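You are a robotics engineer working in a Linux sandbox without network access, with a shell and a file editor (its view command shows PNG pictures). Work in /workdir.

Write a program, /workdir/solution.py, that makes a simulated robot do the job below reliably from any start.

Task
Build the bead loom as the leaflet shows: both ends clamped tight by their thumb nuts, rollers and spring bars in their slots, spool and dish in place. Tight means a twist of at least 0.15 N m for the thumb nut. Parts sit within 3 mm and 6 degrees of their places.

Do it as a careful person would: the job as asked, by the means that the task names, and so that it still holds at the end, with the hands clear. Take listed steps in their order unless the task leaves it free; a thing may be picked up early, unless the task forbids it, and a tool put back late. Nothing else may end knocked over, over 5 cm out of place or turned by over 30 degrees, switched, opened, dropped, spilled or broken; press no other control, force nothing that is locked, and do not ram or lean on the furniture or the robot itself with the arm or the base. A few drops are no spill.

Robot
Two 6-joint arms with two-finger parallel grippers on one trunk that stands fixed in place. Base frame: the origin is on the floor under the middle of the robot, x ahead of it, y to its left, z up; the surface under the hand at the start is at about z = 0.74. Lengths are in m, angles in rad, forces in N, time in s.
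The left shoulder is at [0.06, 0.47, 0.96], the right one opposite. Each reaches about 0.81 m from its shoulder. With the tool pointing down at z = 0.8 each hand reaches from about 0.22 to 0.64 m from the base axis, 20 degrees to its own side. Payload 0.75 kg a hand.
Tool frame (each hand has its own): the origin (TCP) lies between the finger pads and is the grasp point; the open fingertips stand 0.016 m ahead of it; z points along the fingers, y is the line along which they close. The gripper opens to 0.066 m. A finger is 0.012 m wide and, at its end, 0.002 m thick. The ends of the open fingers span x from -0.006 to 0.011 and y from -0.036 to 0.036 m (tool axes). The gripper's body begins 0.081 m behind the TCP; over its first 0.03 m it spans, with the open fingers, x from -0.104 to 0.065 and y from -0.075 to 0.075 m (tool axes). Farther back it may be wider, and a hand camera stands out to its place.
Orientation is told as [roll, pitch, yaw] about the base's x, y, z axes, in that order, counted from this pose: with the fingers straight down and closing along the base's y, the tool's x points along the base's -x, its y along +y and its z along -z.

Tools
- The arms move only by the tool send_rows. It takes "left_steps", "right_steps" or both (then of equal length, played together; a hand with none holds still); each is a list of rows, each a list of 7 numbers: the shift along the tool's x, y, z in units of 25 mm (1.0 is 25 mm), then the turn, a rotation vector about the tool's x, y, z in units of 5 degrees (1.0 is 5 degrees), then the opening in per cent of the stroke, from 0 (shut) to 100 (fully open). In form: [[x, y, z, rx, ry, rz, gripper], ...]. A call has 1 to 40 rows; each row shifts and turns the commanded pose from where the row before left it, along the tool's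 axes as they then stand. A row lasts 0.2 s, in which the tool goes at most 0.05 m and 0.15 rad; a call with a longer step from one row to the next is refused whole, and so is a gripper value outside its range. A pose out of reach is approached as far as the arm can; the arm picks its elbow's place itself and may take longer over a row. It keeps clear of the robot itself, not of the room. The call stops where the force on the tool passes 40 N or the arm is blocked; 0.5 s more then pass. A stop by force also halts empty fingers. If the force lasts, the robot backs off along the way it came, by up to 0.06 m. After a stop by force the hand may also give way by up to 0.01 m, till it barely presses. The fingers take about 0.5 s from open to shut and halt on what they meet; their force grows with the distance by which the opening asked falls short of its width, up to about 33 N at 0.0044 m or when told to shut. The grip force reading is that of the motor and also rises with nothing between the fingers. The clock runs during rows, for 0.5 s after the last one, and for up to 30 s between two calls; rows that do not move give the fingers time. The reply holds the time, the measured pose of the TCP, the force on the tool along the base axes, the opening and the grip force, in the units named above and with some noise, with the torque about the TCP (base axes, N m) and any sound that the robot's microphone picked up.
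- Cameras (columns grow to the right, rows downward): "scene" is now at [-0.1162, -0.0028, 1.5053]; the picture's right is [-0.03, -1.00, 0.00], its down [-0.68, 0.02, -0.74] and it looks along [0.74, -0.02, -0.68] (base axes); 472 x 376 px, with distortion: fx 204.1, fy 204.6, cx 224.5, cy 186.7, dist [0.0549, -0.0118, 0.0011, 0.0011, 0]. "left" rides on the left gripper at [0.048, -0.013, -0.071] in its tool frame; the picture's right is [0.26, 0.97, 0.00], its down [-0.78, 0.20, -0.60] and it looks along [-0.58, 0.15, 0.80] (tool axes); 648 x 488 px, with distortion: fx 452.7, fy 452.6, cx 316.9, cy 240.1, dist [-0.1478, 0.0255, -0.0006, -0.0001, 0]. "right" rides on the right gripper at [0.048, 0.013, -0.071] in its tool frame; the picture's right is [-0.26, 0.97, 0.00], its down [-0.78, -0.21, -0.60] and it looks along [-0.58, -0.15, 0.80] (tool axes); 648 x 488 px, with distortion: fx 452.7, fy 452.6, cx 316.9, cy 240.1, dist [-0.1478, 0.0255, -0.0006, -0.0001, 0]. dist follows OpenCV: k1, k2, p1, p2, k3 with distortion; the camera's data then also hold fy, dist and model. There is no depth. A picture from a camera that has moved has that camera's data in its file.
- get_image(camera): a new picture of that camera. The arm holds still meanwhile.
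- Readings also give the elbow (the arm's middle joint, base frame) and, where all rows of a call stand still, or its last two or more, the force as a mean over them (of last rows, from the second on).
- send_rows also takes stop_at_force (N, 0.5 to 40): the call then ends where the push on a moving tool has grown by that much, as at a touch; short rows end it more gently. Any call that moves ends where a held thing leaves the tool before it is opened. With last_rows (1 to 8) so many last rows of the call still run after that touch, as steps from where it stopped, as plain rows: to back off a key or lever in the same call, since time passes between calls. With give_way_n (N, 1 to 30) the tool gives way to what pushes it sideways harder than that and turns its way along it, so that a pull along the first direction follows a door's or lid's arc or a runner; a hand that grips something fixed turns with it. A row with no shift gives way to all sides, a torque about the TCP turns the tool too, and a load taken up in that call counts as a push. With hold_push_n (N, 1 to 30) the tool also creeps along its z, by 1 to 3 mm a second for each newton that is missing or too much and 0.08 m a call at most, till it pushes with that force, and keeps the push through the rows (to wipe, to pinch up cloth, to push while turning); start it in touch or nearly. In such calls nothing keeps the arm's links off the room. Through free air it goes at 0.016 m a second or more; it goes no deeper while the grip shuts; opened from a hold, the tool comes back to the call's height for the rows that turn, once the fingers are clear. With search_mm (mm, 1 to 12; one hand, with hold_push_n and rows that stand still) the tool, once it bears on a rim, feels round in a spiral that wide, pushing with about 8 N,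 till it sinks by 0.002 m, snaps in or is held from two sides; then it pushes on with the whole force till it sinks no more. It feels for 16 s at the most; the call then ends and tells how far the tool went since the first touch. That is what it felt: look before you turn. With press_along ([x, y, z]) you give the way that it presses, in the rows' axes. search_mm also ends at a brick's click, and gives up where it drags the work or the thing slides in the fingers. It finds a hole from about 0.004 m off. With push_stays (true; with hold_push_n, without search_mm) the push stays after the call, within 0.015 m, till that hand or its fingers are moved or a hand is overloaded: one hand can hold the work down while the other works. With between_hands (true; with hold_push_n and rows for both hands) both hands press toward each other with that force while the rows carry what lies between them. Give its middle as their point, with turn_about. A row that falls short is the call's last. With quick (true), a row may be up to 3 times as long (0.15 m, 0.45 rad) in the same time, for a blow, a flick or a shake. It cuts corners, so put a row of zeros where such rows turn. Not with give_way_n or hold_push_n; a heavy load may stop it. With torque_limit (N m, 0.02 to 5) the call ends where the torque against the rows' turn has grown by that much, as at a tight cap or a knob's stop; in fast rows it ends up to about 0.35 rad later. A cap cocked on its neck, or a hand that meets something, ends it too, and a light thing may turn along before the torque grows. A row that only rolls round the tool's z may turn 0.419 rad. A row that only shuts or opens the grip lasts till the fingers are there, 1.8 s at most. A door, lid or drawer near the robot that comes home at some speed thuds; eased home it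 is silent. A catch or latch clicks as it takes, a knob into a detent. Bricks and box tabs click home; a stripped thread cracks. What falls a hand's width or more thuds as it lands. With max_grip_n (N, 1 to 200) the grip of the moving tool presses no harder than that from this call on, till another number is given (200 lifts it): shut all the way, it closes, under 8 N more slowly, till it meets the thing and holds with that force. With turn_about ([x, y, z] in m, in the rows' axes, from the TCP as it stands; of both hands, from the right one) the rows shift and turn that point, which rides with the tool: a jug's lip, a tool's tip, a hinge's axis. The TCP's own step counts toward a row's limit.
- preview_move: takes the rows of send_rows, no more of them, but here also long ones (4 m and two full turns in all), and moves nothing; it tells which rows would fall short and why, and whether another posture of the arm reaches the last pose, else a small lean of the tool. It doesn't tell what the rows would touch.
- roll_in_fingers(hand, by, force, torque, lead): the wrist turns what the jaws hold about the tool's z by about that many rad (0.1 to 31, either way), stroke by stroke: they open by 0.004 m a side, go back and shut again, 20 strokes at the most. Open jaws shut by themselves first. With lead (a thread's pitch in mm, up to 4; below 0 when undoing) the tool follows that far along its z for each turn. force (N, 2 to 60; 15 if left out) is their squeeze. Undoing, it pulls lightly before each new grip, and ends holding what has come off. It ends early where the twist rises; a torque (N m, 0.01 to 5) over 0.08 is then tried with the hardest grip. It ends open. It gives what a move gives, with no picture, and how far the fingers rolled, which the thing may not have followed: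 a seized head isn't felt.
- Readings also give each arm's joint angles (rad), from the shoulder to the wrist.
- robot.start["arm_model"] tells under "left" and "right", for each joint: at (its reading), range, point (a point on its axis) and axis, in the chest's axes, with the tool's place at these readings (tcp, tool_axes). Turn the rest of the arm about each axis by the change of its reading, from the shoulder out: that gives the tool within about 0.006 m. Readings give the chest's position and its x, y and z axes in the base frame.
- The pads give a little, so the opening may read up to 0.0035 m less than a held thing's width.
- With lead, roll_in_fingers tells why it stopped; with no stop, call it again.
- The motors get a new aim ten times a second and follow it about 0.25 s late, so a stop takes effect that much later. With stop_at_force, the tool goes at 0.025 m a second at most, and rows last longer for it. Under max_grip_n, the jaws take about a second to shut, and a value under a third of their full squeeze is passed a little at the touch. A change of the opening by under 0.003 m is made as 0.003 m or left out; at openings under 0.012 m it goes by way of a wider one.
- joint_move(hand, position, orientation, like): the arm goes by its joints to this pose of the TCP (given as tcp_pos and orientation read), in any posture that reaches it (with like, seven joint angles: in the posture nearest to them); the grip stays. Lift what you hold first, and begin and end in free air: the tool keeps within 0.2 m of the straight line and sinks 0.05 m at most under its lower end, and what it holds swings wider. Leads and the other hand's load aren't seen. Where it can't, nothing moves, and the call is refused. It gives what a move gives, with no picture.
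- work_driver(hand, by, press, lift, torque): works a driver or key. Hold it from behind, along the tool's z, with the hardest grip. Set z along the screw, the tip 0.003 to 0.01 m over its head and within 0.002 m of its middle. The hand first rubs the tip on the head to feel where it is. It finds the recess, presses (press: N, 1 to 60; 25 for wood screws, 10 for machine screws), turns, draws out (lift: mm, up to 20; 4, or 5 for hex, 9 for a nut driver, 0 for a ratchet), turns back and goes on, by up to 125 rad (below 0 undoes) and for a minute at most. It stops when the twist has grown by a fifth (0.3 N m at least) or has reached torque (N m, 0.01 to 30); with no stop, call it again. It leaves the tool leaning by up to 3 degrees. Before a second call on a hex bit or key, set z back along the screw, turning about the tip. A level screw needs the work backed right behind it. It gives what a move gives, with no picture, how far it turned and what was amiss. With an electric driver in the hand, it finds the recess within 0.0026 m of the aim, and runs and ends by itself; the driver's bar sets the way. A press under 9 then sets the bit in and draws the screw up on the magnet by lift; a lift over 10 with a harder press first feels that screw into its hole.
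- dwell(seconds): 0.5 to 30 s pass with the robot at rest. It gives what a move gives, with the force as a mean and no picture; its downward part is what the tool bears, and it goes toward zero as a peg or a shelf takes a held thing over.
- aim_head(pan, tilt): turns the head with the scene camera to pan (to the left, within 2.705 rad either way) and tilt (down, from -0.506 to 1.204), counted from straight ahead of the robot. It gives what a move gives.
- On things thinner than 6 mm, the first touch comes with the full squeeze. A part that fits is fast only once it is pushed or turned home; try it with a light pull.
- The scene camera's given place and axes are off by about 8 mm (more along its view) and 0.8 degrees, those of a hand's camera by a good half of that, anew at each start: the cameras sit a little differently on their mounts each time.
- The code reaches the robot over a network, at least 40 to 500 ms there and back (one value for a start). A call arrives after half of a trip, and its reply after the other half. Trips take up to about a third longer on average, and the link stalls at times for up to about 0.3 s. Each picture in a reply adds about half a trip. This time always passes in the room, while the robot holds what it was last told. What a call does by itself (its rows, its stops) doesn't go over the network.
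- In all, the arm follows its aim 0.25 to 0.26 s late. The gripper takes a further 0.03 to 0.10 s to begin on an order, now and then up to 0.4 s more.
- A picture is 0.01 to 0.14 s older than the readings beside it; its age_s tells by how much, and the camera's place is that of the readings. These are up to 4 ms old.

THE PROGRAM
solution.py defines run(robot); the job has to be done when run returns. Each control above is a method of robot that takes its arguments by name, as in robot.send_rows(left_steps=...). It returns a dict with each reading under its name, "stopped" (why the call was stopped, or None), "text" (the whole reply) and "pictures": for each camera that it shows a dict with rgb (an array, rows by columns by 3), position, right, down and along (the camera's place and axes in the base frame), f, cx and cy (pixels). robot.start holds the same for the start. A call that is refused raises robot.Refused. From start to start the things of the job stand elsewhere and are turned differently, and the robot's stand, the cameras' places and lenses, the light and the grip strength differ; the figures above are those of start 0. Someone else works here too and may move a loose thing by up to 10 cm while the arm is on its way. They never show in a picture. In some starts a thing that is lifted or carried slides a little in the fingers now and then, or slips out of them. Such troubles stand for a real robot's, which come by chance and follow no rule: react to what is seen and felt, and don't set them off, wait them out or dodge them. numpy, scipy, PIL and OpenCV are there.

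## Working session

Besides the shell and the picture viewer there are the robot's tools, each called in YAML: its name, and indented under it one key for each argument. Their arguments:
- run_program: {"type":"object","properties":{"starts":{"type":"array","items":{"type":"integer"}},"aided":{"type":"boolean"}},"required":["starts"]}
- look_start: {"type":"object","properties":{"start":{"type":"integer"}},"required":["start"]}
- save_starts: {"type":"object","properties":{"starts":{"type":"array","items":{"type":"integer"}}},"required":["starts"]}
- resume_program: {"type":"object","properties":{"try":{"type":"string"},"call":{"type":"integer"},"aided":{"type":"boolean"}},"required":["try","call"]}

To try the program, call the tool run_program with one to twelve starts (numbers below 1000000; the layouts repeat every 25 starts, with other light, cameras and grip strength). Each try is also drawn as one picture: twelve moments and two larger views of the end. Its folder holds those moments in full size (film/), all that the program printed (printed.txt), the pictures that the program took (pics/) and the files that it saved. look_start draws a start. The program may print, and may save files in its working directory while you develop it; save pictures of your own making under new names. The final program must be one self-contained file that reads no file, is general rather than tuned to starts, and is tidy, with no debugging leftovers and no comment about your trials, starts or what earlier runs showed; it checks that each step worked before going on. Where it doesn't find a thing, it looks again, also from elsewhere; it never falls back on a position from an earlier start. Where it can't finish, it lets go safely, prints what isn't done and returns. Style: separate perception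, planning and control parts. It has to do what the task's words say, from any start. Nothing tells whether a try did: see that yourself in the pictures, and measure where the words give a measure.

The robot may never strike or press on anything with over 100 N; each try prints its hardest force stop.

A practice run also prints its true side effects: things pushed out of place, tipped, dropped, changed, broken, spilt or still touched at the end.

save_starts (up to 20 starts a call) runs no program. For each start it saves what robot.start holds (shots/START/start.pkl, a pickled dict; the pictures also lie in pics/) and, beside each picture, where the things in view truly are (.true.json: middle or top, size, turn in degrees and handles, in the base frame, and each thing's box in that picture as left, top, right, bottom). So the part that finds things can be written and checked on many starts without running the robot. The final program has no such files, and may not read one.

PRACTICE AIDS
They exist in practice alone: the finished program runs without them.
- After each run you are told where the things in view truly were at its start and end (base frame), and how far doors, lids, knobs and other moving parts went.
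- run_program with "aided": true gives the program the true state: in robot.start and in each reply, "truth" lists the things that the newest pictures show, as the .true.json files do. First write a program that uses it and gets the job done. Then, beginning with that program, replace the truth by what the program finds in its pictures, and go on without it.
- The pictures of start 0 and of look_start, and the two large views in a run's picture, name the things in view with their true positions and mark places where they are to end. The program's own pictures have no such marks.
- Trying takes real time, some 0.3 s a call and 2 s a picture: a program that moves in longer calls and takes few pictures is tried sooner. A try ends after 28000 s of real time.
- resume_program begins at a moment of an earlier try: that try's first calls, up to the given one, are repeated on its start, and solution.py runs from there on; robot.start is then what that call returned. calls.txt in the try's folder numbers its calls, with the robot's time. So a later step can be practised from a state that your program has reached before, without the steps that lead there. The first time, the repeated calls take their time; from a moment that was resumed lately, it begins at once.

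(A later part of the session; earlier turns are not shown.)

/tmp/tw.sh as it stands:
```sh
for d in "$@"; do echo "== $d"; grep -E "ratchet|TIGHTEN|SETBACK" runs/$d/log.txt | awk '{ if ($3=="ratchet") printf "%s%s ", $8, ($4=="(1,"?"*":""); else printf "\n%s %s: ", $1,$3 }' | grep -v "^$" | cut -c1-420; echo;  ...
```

```bash
cd /workdir; bash /tmp/tw.sh 038_start112 038_start114 038_start123 038_start116 038_start129 038_start130 | cut -c1-330; cat dev/m14.py dev/m13.py | cut -c1-220; ls runs | sed 's/_.*//' | uniq | tr '\n' ' '; for f in runs/02[0-9]*/printed.txt runs/01[0-9]*/printed.txt; do if grep -q "slow\|plain\|undo" $f; then echo "## $f"; head -c 1500 $f; fi; done | head -70 | cut -c1-220
```

```text
== 038_start112
200 TIGHTEN: 0.07 0.07 0.0 0.0 0.04 0.04 0.08 0.06 0.02 0.01 0.01 0.0 0.07 0.06 0.07 0.03 0.15 0.17 0.21 0.14* 0.18* 0.18* 0.28* 0.18* 0.17* 0.25* 0.2* 0.2* 0.23* 0.17* 0.18* 0.26* 0.16* 0.24* 0.19* 
316 TIGHTEN: 0.09 0.06 0.11 0.04 0.03 0.07 0.08 0.03 0.01 0.06 0.07 0.02 0.07 0.06 0.02 0.11 0.18 0.23 0.25* 0.23* 0.22* 0.24* 0.19* 0.26* 0.19* 0.21* 
379 SETBACK: 
383 TIGHTEN: 0.23* 

== 038_start114
97 SETBACK: 
184 TIGHTEN: 0.06 0.08 0.06 0.01 0.02 0.04 0.06 0.03 0.07 0.05 0.07 0.06 0.06 0.02 0.03 0.16 0.13 0.18 0.19 0.17 0.19 0.14 0.15 0.18 0.16* 0.16* 0.18* 0.14* 0.15* 0.11* 0.15* 0.11* 0.1* 0.09* 0.13* 0.07* 0.17* 0.11* 0.16* 0.16* 0.18* 0.17* 0.18* 0.15* 0.13* 
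327 TIGHTEN: 0.09 -0.03 0.07 -0.01 0.06 0.1 0.06 0.01 0.05 0.0 0.04 0.01 0.03 0.1 0.04 0.07 0.2 0.16 0.14 0.17 0.19* 0.14* 0.1* 0.2* 0.25* 0.2* 0.19* 0.17* 0.09* 0.19* 0.22* 0.21* 0.11* 0.1* 

== 038_start123
186 TIGHTEN: 0.04 0.07 0.06 0.04 0.09 0.0 0.09 0.05 0.02 0.03 0.03 0.01 0.08 0.05 0.05 0.05 0.24 0.25* 0.24* 0.23* 0.17* 0.22* 0.21* 0.19* 0.27* 0.23* 
331 TIGHTEN: 0.01 0.02 0.02 0.05 0.01 0.02 0.1 0.13 0.07 0.04 0.05 0.08 
362 SETBACK: 
415 TIGHTEN: 0.0 0.02 0.07 0.23 0.2 0.08 
440 SETBACK: 
468 TIGHTEN: 
482 SETBACK: 
486 TIGHTEN: 0.14 0.23 0.16* 0.29* 0.25* 0.21* 0.26* 0.27* 

== 038_start116
189 TIGHTEN: 0.02 0.09 0.03 0.05 0.09 0.02 0.03 0.04 0.06 0.06 0.0 0.02 0.1 0.08 0.03 0.18 0.18 0.15 0.18 0.19 0.17 0.14 0.16 0.16 0.14* 0.17* 0.2* 0.21* 0.16* 0.16* 0.19* 0.2* 0.19* 0.17* 0.2* 0.19* 0.23* 0.15* 
300 TIGHTEN: 0.04 0.01 0.1 0.05 0.13 0.12 0.09 0.01 0.06 0.13 0.09 0.09 0.07 0.08 0.0 0.09 0.21 0.22* 0.18* 0.24* 0.23* 0.23* 0.21* 0.13* 0.14* 0.27* 0.27* 

== 038_start129
164 TIGHTEN: 0.08 0.03 0.09 0.1 0.04 0.04 0.11 0.05 0.11 0.1 0.06 0.03 0.02 0.08 0.01 0.06 0.28 0.23* 0.18* 0.3* 0.28* 0.33* 0.29* 
241 TIGHTEN: 0.03 0.07 0.05 0.09 0.04 -0.01 0.03 0.02 0.09 0.05 0.03 0.06 -0.01 0.04 0.01 0.07 0.22 0.29* 0.18* 0.24* 0.24* 0.21* 0.26* 0.3* 0.28* 

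== 038_start130
183 TIGHTEN: 0.03 0.07 0.04 0.08 0.06 0.05 0.04 0.02 0.06 0.04 0.09 0.08 0.12 0.04 0.07 0.04 0.23 0.23* 0.22* 0.22* 0.22* 0.16* 0.18* 0.16* 0.18* 0.11* 0.18* 0.2* 0.24* 0.17* 0.2* 
306 TIGHTEN: 0.01 0.07 0.05 0.08 0.03 0.09 0.05 0.05 0.07 0.04 0.1 0.04 0.05 0.03 0.06 0.06 0.2 0.19 0.21 0.16* 0.18* 0.2* 0.15* 0.23* 0.21* 0.22* 0.16* 0.23* 0.16* 0.21* 0.17* 0.19* 0.19* 

def truth(arm):
    r=arm.robot.get_image(camera=arm.hand);T=r['truth'];T=T['things'] if isinstance(T,dict) else T
    p=arm.tool[:3,3];n=min([t for t in T if t['name']=='thumb nut'],key=lambda t:np.linalg.norm(t['centre']-p));b=[t for t in T if t['name']=='bead loom board'][0]
    return n,b
def run(robot):
    robot=Spy(robot);b=restore(robot,*RESUME);W=b.world
    try:
        nut=[n for n in W.seated('nut') if not n.tight][0];arm,local=plan_tightening(b.arms,nut)
        stance=lambda:levelled(nut.seat)@local
        def yaw():
            N,B=truth(arm);return (N['yaw']-B['yaw'])%360
        def centre():
            arm.grip(opening_for('nut'));W.follow_nut(arm.look(),nut);arm.settle(stance(),1.2*MM)
        def sweep(name,sq,steps,every=4):
            centre()
            if sq: arm.opening=0;arm.send([arm.row()],max_grip_n=sq)
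            q0=arm.joints[5];c=0;out=[]
            for i,d in enumerate(steps):
                c+=d;arm.sent=arm.sent+[0,0,0,0,0,d*DEG];arm.send([arm.row(spin(d*DEG*Z))],turn_about=PADS.tolist())
                out.append('%.2f/%.2f'%(c-(arm.joints[5]-q0)/DEG,arm.reply[arm.hand+'_moment'][2])+('[%d]'%yaw() if i%every==every-1 else ''))
            say(name,arm.reply[arm.hand+'_gripper_force'],'w%.1f'%(arm.width*1e3),' '.join(out));print(name,'done')
        S=[2]*6+[-2]*8+[2]*6
        sweep('air',0,S,99);sweep('free8',9,S,7);sweep('free24',200,S,7)
        for i in range(6):
            y=yaw()
            if 160<y<215: break
            arm.ratchet(stance(),1,.0327,200)
        print(y)
        while y>185:
            centre();arm.opening=0;arm.send([arm.row()]+[arm.row(spin(10*DEG*Z))]*2,turn_about=PADS.tolist());arm.sent=arm.sent+[0,0,0,0,0,20*DEG];y=yaw()
        F=[2]*16
        sweep('s5',5,F,2);sweep('s5',5,F,4);sweep('s9',9,F,4);sweep('s16',16,F,4);sweep('s24',200,F,4);sweep('back24',200,[-2]*16,2);sweep('fwd24',200,[2]*20,2)
    except Exception: say(traceback.format_exc()[-500:],echo=True)
    dump()
def truth(arm):
    r=arm.robot.get_image(camera=arm.hand);T=r['truth'];T=T['things'] if isinstance(T,dict) else T
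    p=arm.tool[:3,3];n=min([t for t in T if t['name']=='thumb nut'],key=lambda t:np.linalg.norm(t['centre']-p));b=[t for t in T if t['name']=='bead loom board'][0]
    return n,b
def run(robot):
    global PADS
    robot=Spy(robot);b=restore(robot,*RESUME);W=b.world
    try:
        nut=[n for n in W.seated('nut') if not n.tight][0];arm,local=plan_tightening(b.arms,nut)
        stance=lambda:levelled(nut.seat)@local
        def yaw():
            N,B=truth(arm);return (N['yaw']-B['yaw'])%360,B['yaw']
        def centre():
            arm.grip(opening_for('nut'));W.follow_nut(arm.look(),nut)
        def stroke(tool,kind,**opt):
            goal=arm.calibration.joints(tool@shift(*PADS)@spin(SWING*Z)@shift(*-PADS))
            arm.heading,arm.opening=np.zeros(6),.0327 if kind!='wide' else .042
            arm.aim=goal+arm.lead(goal);rows=arm.rows_to([arm.aim],.012)
            R=lambda a:arm.row(spin(a*Z))
            rows+=[arm.row(),R(-SWING),R(-SWING),arm.row()];arm.opening=0
            if kind=='plain': rows+=[arm.row(),R(SWING),R(SWING)]
            if kind=='slow': rows+=[arm.row()]+[R(SWING/12)]*24
            if kind in('impact','wide'): rows+=[R(SWING/2)]*4
            if kind=='rock': rows+=[arm.row()]+[R(SWING/2),R(-SWING/4)]*8
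            arm.send(rows,max_grip_n=200,turn_about=PADS.tolist(),**opt)
            for bias in arm.biases.values(): bias[:5]+=.3*np.clip(goal-arm.joints,-.015,.015)[:5]
            p=carry(inverse(arm.tool)@levelled(nut.seat),[0,0,0])/MM
            return '%.2f x%.1f t%.1f w%.1f %d/%d'%(arm.reply[arm.hand+'_moment'][2],p[0],p[2]-16,arm.width*1e3,*yaw())
        arm.ratchet(stance(),5,.0327,200);print(yaw())
        about=lambda v:shift(3.2*MM,0,11.5*MM)@spin(v)@shift(-3.2*MM,0,-11.5*MM)
        I=np.eye(4)
        for name,T,kind in [('plain',I,'plain'),('slow',I,'slow'),('impact',I,'impact'),('wide',I,'wide'),('rock',I,'rock'),('deep',shift(0,0,4*MM),'plain'),('shallow',shift(0,0,-4*MM),'plain'),
                ('x+4',shift(4*MM,0,0),'plain'),('x-4',shift(-4*MM,0,0),'plain'),('x+6',shift(6*MM,0,0),'plain'),('x-6',shift(-6*MM,0,0),'plain'),('rx',about(6*DEG*X),'plain'),('ry',about(8*DEG*Y),'plain')]:
            out=[]
            for k in range(3):
                if k==0: centre()
                try: out.append(stroke(stance()@T,kind))
                except Setback as e:
                    out.append('STOP');arm.grip(opening_for('nut'));arm.go(raised(stance(),.06));arm.regain_track();b.refit(b.look_at(arm,nut.middle,.17,stance()[:3,:3]),W.board);b.approach(arm,nut,stance())
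            print(name,' | '.join(out))
    except Exception: say(traceback.format_exc()[-500:],echo=True)
    dump()
002 004 005 006 007 008 009 010 011 012 013 014 015 016 017 018 019 020 021 022 023 024 025 026 027 028 029 030 031 032 033 034 035 036 037 038 ## runs/026_start6/printed.txt
(150.0, 35.0)
plain 0.11 x3.9 t4.8 w25.1 145/36 | 0.06 x6.4 t7.9 w25.2 145/35 | 0.10 x4.6 t5.4 w25.1 146/35
slow 0.18 x2.7 t6.2 w25.0 144/36 | 0.19 x3.8 t6.8 w25.0 144/35 | 0.18 x3.4 t7.2 w25.0 143/35
impact 0.13 x2.9 t8.8 w25.0 142/35 | 0.11 x4.3 t8.4 w25.1 142/35 | 0.13 x4.4 t6.5 w25.1 141/36
wide 0.13 x1.6 t3.3 w25.1 142/35 | 0.09 x2.7 t4.5 w25.1 141/36 | 0.19 x3.8 t6.0 w25.1 141/35
rock -0.14 x1.8 t3.3 w25.0 141/36 | -0.01 x0.4 t5.6 w24.3 140/34 | -0.08 x1.6 t6.5 w24.3 140/33
deep 0.15 x6.4 t9.3 w25.2 141/32 | 0.13 x5.9 t5.7 w25.2 140/33 | 0.13 x3.6 t2.6 w25.4 140/33
shallow 0.08 x2.1 t3.5 w25.4 139/34 | 0.10 x2.1 t4.5 w25.1 140/33 | 0.08 x3.0 t5.7 w25.4 139/34
x+4 0.14 x-2.9 t3.9 w24.7 140/33 | 0.14 x-1.1 t6.8 w24.8 139/33 | 0.16 x1.6 t9.2 w25.4 139/33
x-4 0.16 x8.0 t11.3 w25.1 140/32 | 0.28 x10.5 t10.2 w25.0 139/32 | 0.10 x7.3 t8.6 w25.2 139/32
x+6 -0.01 x-14.8 t2.4 w0.0 138/33 | 0.00 x-6.1 t5.4 w0.0 138/34 | 0.02 x1.0 t9.0 w0.0 139/36
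x-6 0.00 x13.5 t10.0 w0.0 138/38 | 0.00 x10.2 t9.0 w0.0 139/38 | -0.04 x10.6 t8.8 w0.0 138/39
rx -0.07 x3.1 t3.4 w0.0 139/40 | 0.01 x4.0 t3.1 w0.0 139/40 | -0.04 x3.1 t5.6 w0.0 139/40
ry -0.04 x2.2 t8.9 w0.0 139/40 | -0.04 x2.6 t8.5 w0.0 139/40 | 0.00 x2.0 t5.4 w0.0 139/40
## runs/028_start6/printed.txt
(146.0, 35.0)
plain 0.12 x5.5 t6.1 w25.2 145/35 | 0.05 x6.1 t8.8 w25.2 145/35 | 0.09 x4.7 t6.1 w25.2 145/35
slow 0.16 x2.7 t5.8 w25.0 144/35 | 0.12 x3.0 t7.1 w25.0 143/35 | 0.13 x4.2 t6.5 w25.0 142/35
slow 0.09 x2.6 t4.9 w25.0 141/35 | 0.14 x3.1 t6.1 w25.0 140/35 | 0.13 x3.2 t6.7 w25.0 139/35
jerk 0.15 x3.4 t7.8 w25.0 138/35 | 0.16 x3.4 t6.7 w25.0 137/35 | 0.12 x2.5 t4.1 w25.0 137/35
jerk 0.12 x3.2 t6.2 w25.0 136/35 | 0.12 x2.6 t3.7 w25.0 136/35 | 0.10 x3.5 t7.3 w25.0 135/35
slow 0.17 x3.4 t3.8 w24.8 135/35 | 0.20 x2.6 t5.3 w25.0 134/35 | 0.24 x3.2 t6.4 w25.1 134/34
slow 0.21 x4.0 t7.5 w25.0 134/34 | 0.16 x4.2 t7.1 w25.0 133/34 | 0.15 x2.3 t5.9 w25.1 133/34
## runs/018_start4/printed.txt
110 177s SETBACK the end doesn't go in
184 270s SETBACK the end doesn't go in
465 636s SETBACK the dish isn't in its place
505 716s SETBACK a dish can't be found
506 721s undone ['dish']
## runs/018_start5/printed.txt
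305 479s SETBACK the end isn't in its place
344 558s SETBACK a end can't be found
384 668s SETBACK a end can't be found
403 750s SETBACK the end isn't where it was
404 755s undone ['end', 'roller', 'bar']
```

```bash
cd /workdir; ls; wc -l src/*.py; cat dev/mk.py
```

```text
dev
pics
runs
shots
solution.py
src
src_bak_024
src_bak_030
src_bak_032
src_bak_033
src_bak_035
start0
   139 src/1_geometry.py
   348 src/2_models.py
   648 src/3_perception.py
   350 src/4_planning.py
   169 src/5_control.py
   482 src/6_task.py
  2136 total
"""mk.py MAIN [TRY CALL]: builds solution.py with hooks"""
import sys,glob,pickle,base64
s=''.join(open(f).read() for f in sorted(glob.glob('/workdir/src/*.py')))
if len(sys.argv)>1:
    s+=open('/workdir/dev/hooks.py').read()
    ck=None
    if len(sys.argv)>2:
        n=int(sys.argv[3]);ck=(n,base64.b64encode(pickle.load(open(glob.glob(f'/workdir/runs/{sys.argv[2]}*')[0]+'/log.pkl','rb'))[1][n]).decode())
    s+='\nRESUME=%r\n'%(ck,)+open(sys.argv[1]).read()
open('/workdir/solution.py','w').write(s);compile(s,'solution.py','exec')
```

```bash
cd /workdir; cat src/6_task.py
```

```text
# ---------------------------------------------------------------------------------------------
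# The job: looking round, the skills, and their order
# ---------------------------------------------------------------------------------------------

ORDER = ("end", "nut", "roller", "bar", "spool", "dish")
SURVEY = ((0.44, 0.03), (0.38, 0.25), (0.56, 0.15), (0.58, 0.3), (0.3, 0.15), (0.3, 0.38), (0.62, 0.03))
STUDIES = ((0, 0.36), (0.05, 0.28), (-0.05, 0.28), (0, 0.24), (0, 0.3))
PATIENCE = 10


class Builder:
    def __init__(self, robot):
        self.robot, self.world = robot, World()
        self.arms = [Arm(robot, hand) for hand in HANDS]
        self.sightings, self.searched, self.active, self.oriented = [], [], self.arms[0], False

    # Getting about

    def park(self, arm):
        tool = level(0.32, 0.38 * arm.side, 1.0, -0.3 * arm.side) @ pose(TOOL_DOWN)
        arm.follow(plan_path(self.world, arm, arm.calibration.joints(tool)))

    def travel(self, arm, joints):
        if joints is None:
            raise Setback("no posture for the next move")
        if self.active is not arm:
            self.park(self.active)
        self.active = arm
        arm.follow(plan_path(self.world, arm, joints))

    def look_at(self, arm, point, span, rotation=None, used=()):
        if not arm.held:
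            arm.opening = FULL_OPENING
        self.travel(arm, plan_view(self.world, arm, point, span, rotation, used))
        return arm.look()

    def nearer_arm(self, point):
        arms = [arm for arm in self.arms if not arm.held]
        return min(arms, key=lambda arm: np.linalg.norm(point - arm.kinematics.shoulder) - 0.1 * (arm is self.active))

    # Finding things

    def study(self, arm, thing, along, span):
        """Looks at a thing from a new posture and calibrates the arm on it; True if it is seen."""
        used = [sighting.joints for sighting in self.sightings if sighting.hand == arm.hand]
        view = self.look_at(arm, carry(thing.frame, thing.shape.middle + along * X), span, used=used)
        doubt = 1 / (1 + len(used))
        fitter = self.world.fitter(view, thing.kind, thing)
        match = fitter.match(resting(levelled(thing), 0.025 * doubt, 0.07 * doubt, 14 * doubt), enough=0.8)
        if match.merit < GOOD[thing.kind] + (0.08 if match.edges < 0.85 else -0.1):
            return False
        match = fitter.refine(match.frame, Guess(match.frame, 0.05, 0.3), (3, 2, 2))
        self.sightings.append(Sighting(view, match, (thing, thing.moves), TABLE))
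        calibrate({each.hand: each.calibration for each in self.arms}, self.sightings)
        frame = arm.calibration.tool(view.joints) @ arm.calibration.mount @ self.sightings[-1].seen
        self.world.move(thing, level(*frame[:2, 3], TABLE, yaw_of(frame)))
        return True

    def scan(self, view):
        for kind in ("board", "rack", "end", "spool", "dish", "nut"):
            if self.world.missing(kind) and not (kind in PARTS and self.world.sought(kind)):
                self.world.discover(view, kind)
        self.world.read_rack(view)

    def look_from(self, arm, point, span, bearing=0):
        """Looks down at a point from the arm's own side, or from so many degrees round it."""
        outward = point - arm.kinematics.shoulder
        return self.look_at(arm, point, span, turn((np.arctan2(outward[1], outward[0]) + bearing * DEG) * Z) @ TOOL_DOWN)

    def overlook(self, arm, spot):
        return self.look_from(arm, np.r_[spot, TABLE], 0.38)

    def examine(self, view, kind, point):
        """Finds out from several sides whether and how a part lies where a view hints at one."""
        world, shape = self.world, SHAPES[kind]
        frame = world.locate([view], kind, point)
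        if frame is not None:
            point = carry(frame, shape.middle)
            arm = self.nearer_arm(point)
            views = [self.look_from(arm, point, 0.16 + 0.7 * shape.radius, bearing) for bearing in (-120, -40, 40, 120)]
            frame = world.locate(views, kind, point)
        if frame is not None:
            world.add(kind, frame, frame[2, 3])

    def get_bearings(self):
        """Finds the board, calibrates both arms on it and maps the table."""
        world = self.world
        for self.active in self.arms[::-1]:
            self.active.regain_track()
            self.park(self.active)
        for arm, (x, y) in itertools.product(self.arms, SURVEY):
            if world.missing("board"):
                world.discover(self.overlook(arm, (x, y * arm.side)), "board", 14)
        if world.missing("board"):
            raise Setback("the board can't be found")
        survey = []
        for arm in self.arms:
            if sum(self.study(arm, world.board, along, span) for along, span in STUDIES) < 3:
                world.lose(world.board)
                raise Setback("the board isn't where it was")
            views = []
            for x, y in SURVEY[1:4]:
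                views.append(self.overlook(arm, (x, y * arm.side)))
                self.scan(views[-1])
            for thing in world.all("end") + world.all("rack"):
                if thing.frame[1, 3] * arm.side > 0:
                    for span in (0.22, 0.19):
                        self.study(arm, thing, 0, span)
            for view in views:
                view.place(arm.calibration, view.gripper)
                self.scan(view)
            survey += views
        world.clutter.learn(survey, world.things)
        self.oriented = True

    def search(self, kind):
        """Looks for a missing thing round where it was last known, and then all over the table."""
        world = self.world
        count, last = world.missing(kind), [thing.middle[:2] for thing in sum(world.lost, []) if thing.kind == kind]
        spots = [(spot, span) for span in (0.32, 0.24, 0.28) for spot in last]
        spots += [((x, y * arm.side), 0.32) for arm in self.arms for x, y in SURVEY]
        for spot, span in spots:
            point = np.r_[spot, TABLE]
            arm = self.nearer_arm(point)
            view = self.look_at(arm, point, span + 0.3 * SHAPES[kind].radius, used=self.searched)
            self.searched.append(arm.joints)
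            self.scan(view)
            world.read_seats(view, kind)
            for hint in world.hints(view, kind) if kind in PARTS else ():
                if world.missing(kind) == count:
                    self.examine(view, kind, hint)
            if world.missing(kind) < count:
                return
        raise Setback(f"a {kind} can't be found")

    def refit(self, arm, view, thing):
        """Updates the pose of a thing that should be in view; gives how far it was off.
        An empty hand looks again from elsewhere before it takes the thing to be gone."""
        world, before = self.world, thing.frame
        if not world.follow(view, thing):
            if not arm.held:
                view = self.look_at(arm, thing.middle, 0.17 + 0.7 * thing.shape.radius, used=[view.joints])
            if arm.held or not world.follow(view, thing):
                while thing.seat and not world.track(view, thing.seat.host, 5 * MM, 3 * DEG):
                    thing = thing.seat.host
                world.lose(thing)
                raise Setback(f"the {thing.kind} isn't where it was")
        return distance(before, thing.frame)

    def revisit(self, arm, thing, span, rotation=None):
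        return self.refit(arm, self.look_at(arm, thing.middle, span, rotation), thing)

    def confirm(self, arm, thing):
        """Checks that a part sits in its seat, if need be from several sides.
        A nut may sit cocked on its pin at first, as turning sets it straight."""
        world, views = self.world, []
        for span in (0.17, 0.2, 0.15, 0.22, 0.17):
            rotation, used = None if views else arm.tool[:3, :3], [view.joints for view in views]
            views.append(self.look_at(arm, thing.middle, span + 0.7 * thing.shape.radius, rotation, used))
            world.follow(views[-1], thing.seat.host)
            if world.fit_seat(views[-1], thing.seat, thing) is not None:
                return
        if thing.kind == "nut" and thing.goes < 3 and world.on_pin(views, thing):
            return
        point = thing.middle + thing.seat.entry / 2 * Z
        world.lose(thing)
        frame = world.locate(views, thing.kind, point)
        if frame is not None:
            world.add(thing.kind, frame, frame[2, 3])
        raise Setback(f"the {thing.kind} isn't in its place")

    # Skills

    def hover(self, arm, thing, tool):
        """Brings the open fingers just over a thing, ready to come down round it."""
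        height = carry(thing.frame, thing.shape.hull)[:, 2].max() - carry(tool, (0, 0, 16 * MM))[2]
        arm.opening = opening_for(thing.kind)
        self.travel(arm, arm.calibration.joints(tool @ shift(0, 0, -height - 0.025)))
        arm.settle(tool @ shift(0, 0, -height - 0.008), 1.8 * MM)

    def take(self, arm, thing, grip):
        """Looks at a thing from close by and closes the fingers on it."""
        def stance():
            frame = plan_stance(self.world, arm, thing, levelled(thing), grip.local)[1]
            if frame is None:
                raise Setback(f"no room to grip the {thing.kind}")
            return frame @ grip.local

        for _ in range(3):
            for _ in range(3):
                if self.revisit(arm, thing, 0.13 + thing.shape.radius, stance()[:3, :3]) < 0.012:
                    break
            tool = stance()
            self.hover(arm, thing, tool)
            if thing.placed or self.world.unmoved(arm.look(), thing):
                break
        arm.descend(tool)
        arm.grip(0.0)
        if not arm.grips(thing.kind):
            raise Setback(f"the fingers missed the {thing.kind}")
        arm.hold = inverse(grip.local)
        arm.hold[:3, 3] += (inverse(arm.tool) @ tool)[:3, 3] * [1, 0, 1]

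    def lift(self, arm, thing):
        arm.held, thing.seat = thing, None
        arm.go(raised(arm.tool, 0.03), pace=0.012)

    def release(self, arm, thing):
        arm.relax()
        arm.held = None
        arm.grip(opening_for(thing.kind))
        height = carry(thing.frame, thing.shape.hull)[:, 2].max() - carry(arm.tool, (0, 0, 16 * MM))[2]
        arm.go(arm.tool @ shift(0, 0, -height - 0.03), pace=0.015)

    def check_hold(self, arm, view):
        """Measures how the thing sits in the fingers; it may have slid down in them."""
        thing = arm.held
        for sag, slack in ((0, 1), (0, 4), (0.012, 4), (0.024, 4), (0.036, 4)):
            thing.frame = raised(view.tool @ arm.hold, -sag)
            if self.world.track_held(view, thing, slack):
                arm.hold = inverse(view.tool) @ thing.frame
                return
        raise Setback(f"the {thing.kind} isn't seen between the fingers")

    def bring(self, arm, seat):
        """Carries the held thing over a seat; gives a function from its height to the tool's pose."""
        thing = arm.held
        frame = plan_stance(self.world, arm, thing, seat.frame, inverse(arm.hold))[1]
        if frame is None:
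            raise Setback(f"no room to put the {thing.kind} down")
        alike = inverse(seat.frame) @ frame

        def stance(height):
            return raised(levelled(seat) @ alike, height) @ inverse(arm.hold)

        if seat.host:
            self.travel(arm, plan_peek(self.world, arm, seat, stance(seat.entry + 0.04)))
            view = arm.look()
            self.check_hold(arm, view)
            self.refit(arm, view, seat.host)
        self.travel(arm, arm.calibration.joints(stance(seat.entry + 0.03)))
        if not seat.host:
            self.check_hold(arm, arm.look())
        arm.go(stance(seat.entry + 0.012))
        self.check_hold(arm, arm.look())
        return stance

    def insert(self, arm, seat, stance):
        """Lowers the held thing step by step, lifting it and trying a little aside where it sticks.
        True once it is down, or so far in that it has to be left to settle."""
        def height():
            return arm.tool[2, 3] - stance(0)[2, 3]

        home, lowest = seat.floor + min(4 * MM, (seat.entry - seat.floor) / 2), seat.floor - 3.5 * MM
        arm.settle(stance(seat.entry + 5 * MM), 1.2 * MM, 2)
        misses, aside = 0, np.eye(4)
        for _ in range(30):
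            start = height()
            target = max(start - 9 * MM, lowest)
            arm.go(aside @ stance(target), pace=0.005, gain=0)
            arm.learn(arm.calibration.joints(aside @ stance(height())), 0.4)
            if height() < home and target == lowest:
                return True
            if height() > target + 3 * MM and (height() > seat.entry - 2.5 * MM or height() > start - 2 * MM):
                misses += 1
                if height() < seat.guided:
                    return True
                if misses > 9:
                    break
                radius = 0.6 * MM * np.sqrt(misses - 1)
                aside = shift(radius * np.cos(2.4 * misses), radius * np.sin(2.4 * misses), 0)
                arm.go(aside @ stance(height() + 4 * MM), pace=0.01)
        arm.go(stance(seat.entry + 0.015), pace=0.005)
        return height() < seat.entry

    def place(self, arm, seat):
        thing = arm.held
        if not any(self.insert(arm, seat, self.bring(arm, seat)) for _ in range(3)):
            raise Setback(f"the {thing.kind} doesn't go in")
        self.release(arm, thing)
        self.world.put(thing, seat)

    def carry_out(self, move):
        self.take(move.arm, move.thing, move.grip)
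        self.lift(move.arm, move.thing)
        self.place(move.arm, move.seat)
        if move.seat.host:
            self.confirm(move.arm, move.thing)

    def slide_board(self, arm, end, grip, goal):
        """Slides the loom over the table, held by one of its ends."""
        self.take(arm, end, grip)
        start, hold = arm.tool, inverse(arm.tool) @ self.world.board.frame
        goal = goal @ inverse(hold)
        biases = {way: bias.copy() for way, bias in arm.biases.items()}
        count = int(np.linalg.norm(offset(start, goal) * [1, 1, 1, 0.1, 0.1, 0.1]) / 0.008) + 1
        for step in range(1, count + 4):
            arm.go(between(start, goal, min(1, step / count)), pace=0.008, gain=0.8)
            frame = arm.tool @ hold
            self.world.move(self.world.board, level(*frame[:2, 3], TABLE, yaw_of(frame)))
            if not arm.grips("end"):
                raise Setback("the end twists in the fingers")
        arm.biases = biases
        self.release(arm, end)
        self.revisit(arm, self.world.board, 0.3)
        self.confirm(arm, end)

    def watch_nut(self, arm, nut, stance):
        """Opens the fingers round a nut and follows the loom as it creeps; gives the nut's height."""
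        arm.grip(opening_for("nut"))
        before, height = stance(), self.world.follow_nut(arm.look(), nut)
        if height is None:
            raise Setback("the loom isn't seen round the fingers")
        if distance(before, stance()) > 4 * MM:
            arm.settle(stance(), 1.6 * MM)
        return height

    def turn_nut(self, arm, nut, stance, strokes, slowness):
        twist = arm.ratchet(stance(), strokes, slowness, WIDTHS["nut"] + 7 * MM)
        if not arm.grips("nut"):
            raise Setback("the fingers slid off the nut")
        if arm.width < WIDTHS["nut"] - 1.7 * MM:
            self.watch_nut(arm, nut, stance)
        return twist

    def spin_down(self, arm, nut, stance):
        """Spins a nut till it is seen low and either resists or has had three turns more."""
        lows = 0
        for _ in range(10):
            lows = lows + 1 if self.watch_nut(arm, nut, stance) < MM else 0
            for _ in range(4):
                if self.turn_nut(arm, nut, stance, 3, 1) > 0.2 and lows:
                    return
            if lows == 2:
                return
        raise Setback("the nut doesn't go down")

    def draw_up(self, arm, nut, stance):
        """Tightens a nut that is down; where the fingers slip early, slow strokes take it farther."""
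        for number in range(40):
            slowness = 15 if np.median(nut.twists or 1) < 0.23 else 1
            if number % 2 == 0 or slowness > 1:
                self.watch_nut(arm, nut, stance)
            nut.twists.append(self.turn_nut(arm, nut, stance, 1, slowness))
            if nut.tight:
                return
        nut.twists = []
        raise Setback("the nut doesn't get tight")

    def tighten(self, nut):
        plan = plan_tightening(self.arms, nut)
        if plan is None:
            raise Setback("no arm reaches the nut from above")
        (arm, local), world = plan, self.world

        def stance():
            return levelled(nut.seat) @ local

        nut.goes += 1
        if nut.goes > 1 and not nut.twists:
            self.confirm(arm, nut)
        self.refit(arm, self.look_at(arm, nut.middle, 0.17, stance()[:3, :3]), world.board)
        self.hover(arm, nut, stance())
        arm.descend(stance())
        if not nut.twists:
            self.spin_down(arm, nut, stance)
        self.draw_up(arm, nut, stance)
        arm.grip(opening_for("nut"))
        arm.go(raised(stance(), 0.06))
        arm.regain_track()
        self.revisit(arm, world.board, 0.3)

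    # The order of things

    def next_job(self, kind):
        """What to do next for the parts of a kind, or None if they are out of reach."""
        world = self.world
        for nut in world.seated("nut"):
            if not nut.tight:
                return plan_tightening(self.arms, nut) and functools.partial(self.tighten, nut)
        if not world.loose(kind):
            return functools.partial(self.search, kind)
        upright = [thing for thing in world.loose(kind) if not toppled(thing)]
        if upright:
            move = plan_move(world, self.arms, upright, world.open_seats(kind))
        else:
            move = plan_righting(world, self.arms, world.loose(kind)[0])
        return move.arm and functools.partial(self.carry_out, move)

    def undone(self):
        return [kind for kind in ORDER if sum(kind != "nut" or thing.tight for thing in self.world.seated(kind)) < PARTS[kind]]

    def progress(self):
        return sum(thing.placed + thing.tight for thing in self.world.things)

    def advance(self):
        """Does the next step of the leaflet, or what is needed for it."""
        for kind in ("board", "rack") + ORDER:
            if self.world.sought(kind) or self.world.missing(kind) and kind not in RODS:
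                return self.search(kind)
        kind = self.undone()[0]
        slide = plan_slide(self.world, self.arms, 0.9)
        job = None if slide else self.next_job(kind)
        if job:
            return job()
        slide = slide or plan_slide(self.world, self.arms, 0.05, self.world.loose(kind))
        if not slide:
            raise Setback(f"the {kind} or its place is out of reach")
        return self.slide_board(*slide)

    def inspect(self):
        """Looks the finished loom over, half by half."""
        world = self.world
        for end in world.seated("end"):
            arm = self.nearer_arm(end.middle)
            view = self.look_at(arm, (2 * end.middle + world.board.middle) / 3, 0.25)
            self.refit(arm, view, world.board)
            for thing in world.riders(world.board):
                unclamped = thing.kind not in ("end", "nut") and distance(thing.frame, end.frame) < 0.13
                if unclamped and world.fit_seat(view, thing.seat, thing) is None:
                    self.confirm(arm, thing)

    def recover(self):
        """Gets the working hand free and empty."""
        arm, world = next((arm for arm in self.arms if arm.held), self.active), self.world
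        thing = arm.held
        if thing and arm.width < WIDTHS[thing.kind] - 6 * MM:
            world.lose(thing)
            arm.held = thing = None
        if not thing:
            arm.relax()
            arm.grip(max(arm.opening, min(FULL_OPENING, arm.width + 0.01)))
        arm.go(raised(arm.tool, max(0.0, 0.87 - arm.tool[2, 3])), pace=0.015)
        arm.regain_track()
        if thing:
            if world.missing("board"):
                self.search("board")
            self.place(arm, plan_spot(world, arm))

    def work(self):
        if not self.oriented:
            self.get_bearings()
        while self.undone():
            self.advance()
        self.inspect()

    def let_go(self):
        """Opens a hand that found no place for its load, as low down as it can."""
        for arm in self.arms:
            if arm.held:
                depth = 0.0
                while clearance(self.world, [(arm.held.shape, raised(arm.held.frame, -depth))], [arm.held]) > MM:
                    depth += MM
                arm.go(raised(arm.tool, -depth), pace=0.01)
                self.release(arm, arm.held)

    def attempt(self, *steps):
        """Does these steps; False if one of them fails."""
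        try:
            for step in steps:
                step()
        except (Setback, self.robot.Refused) as setback:
            print("setback:", setback)
            return False
        return True


def run(robot):
    builder = Builder(robot)
    done, furthest, failures = builder.attempt(builder.work), 0, 0
    while not done and failures < PATIENCE:
        done = builder.attempt(builder.recover, builder.work)
        failures = 0 if builder.progress() > furthest else failures + 1
        furthest = max(furthest, builder.progress())
    if not done:
        builder.attempt(builder.recover)
        builder.attempt(builder.let_go)
        print("not done:", ", ".join(builder.undone()) or "the last check")
    for arm in builder.arms:
        builder.attempt(functools.partial(builder.park, arm))
```

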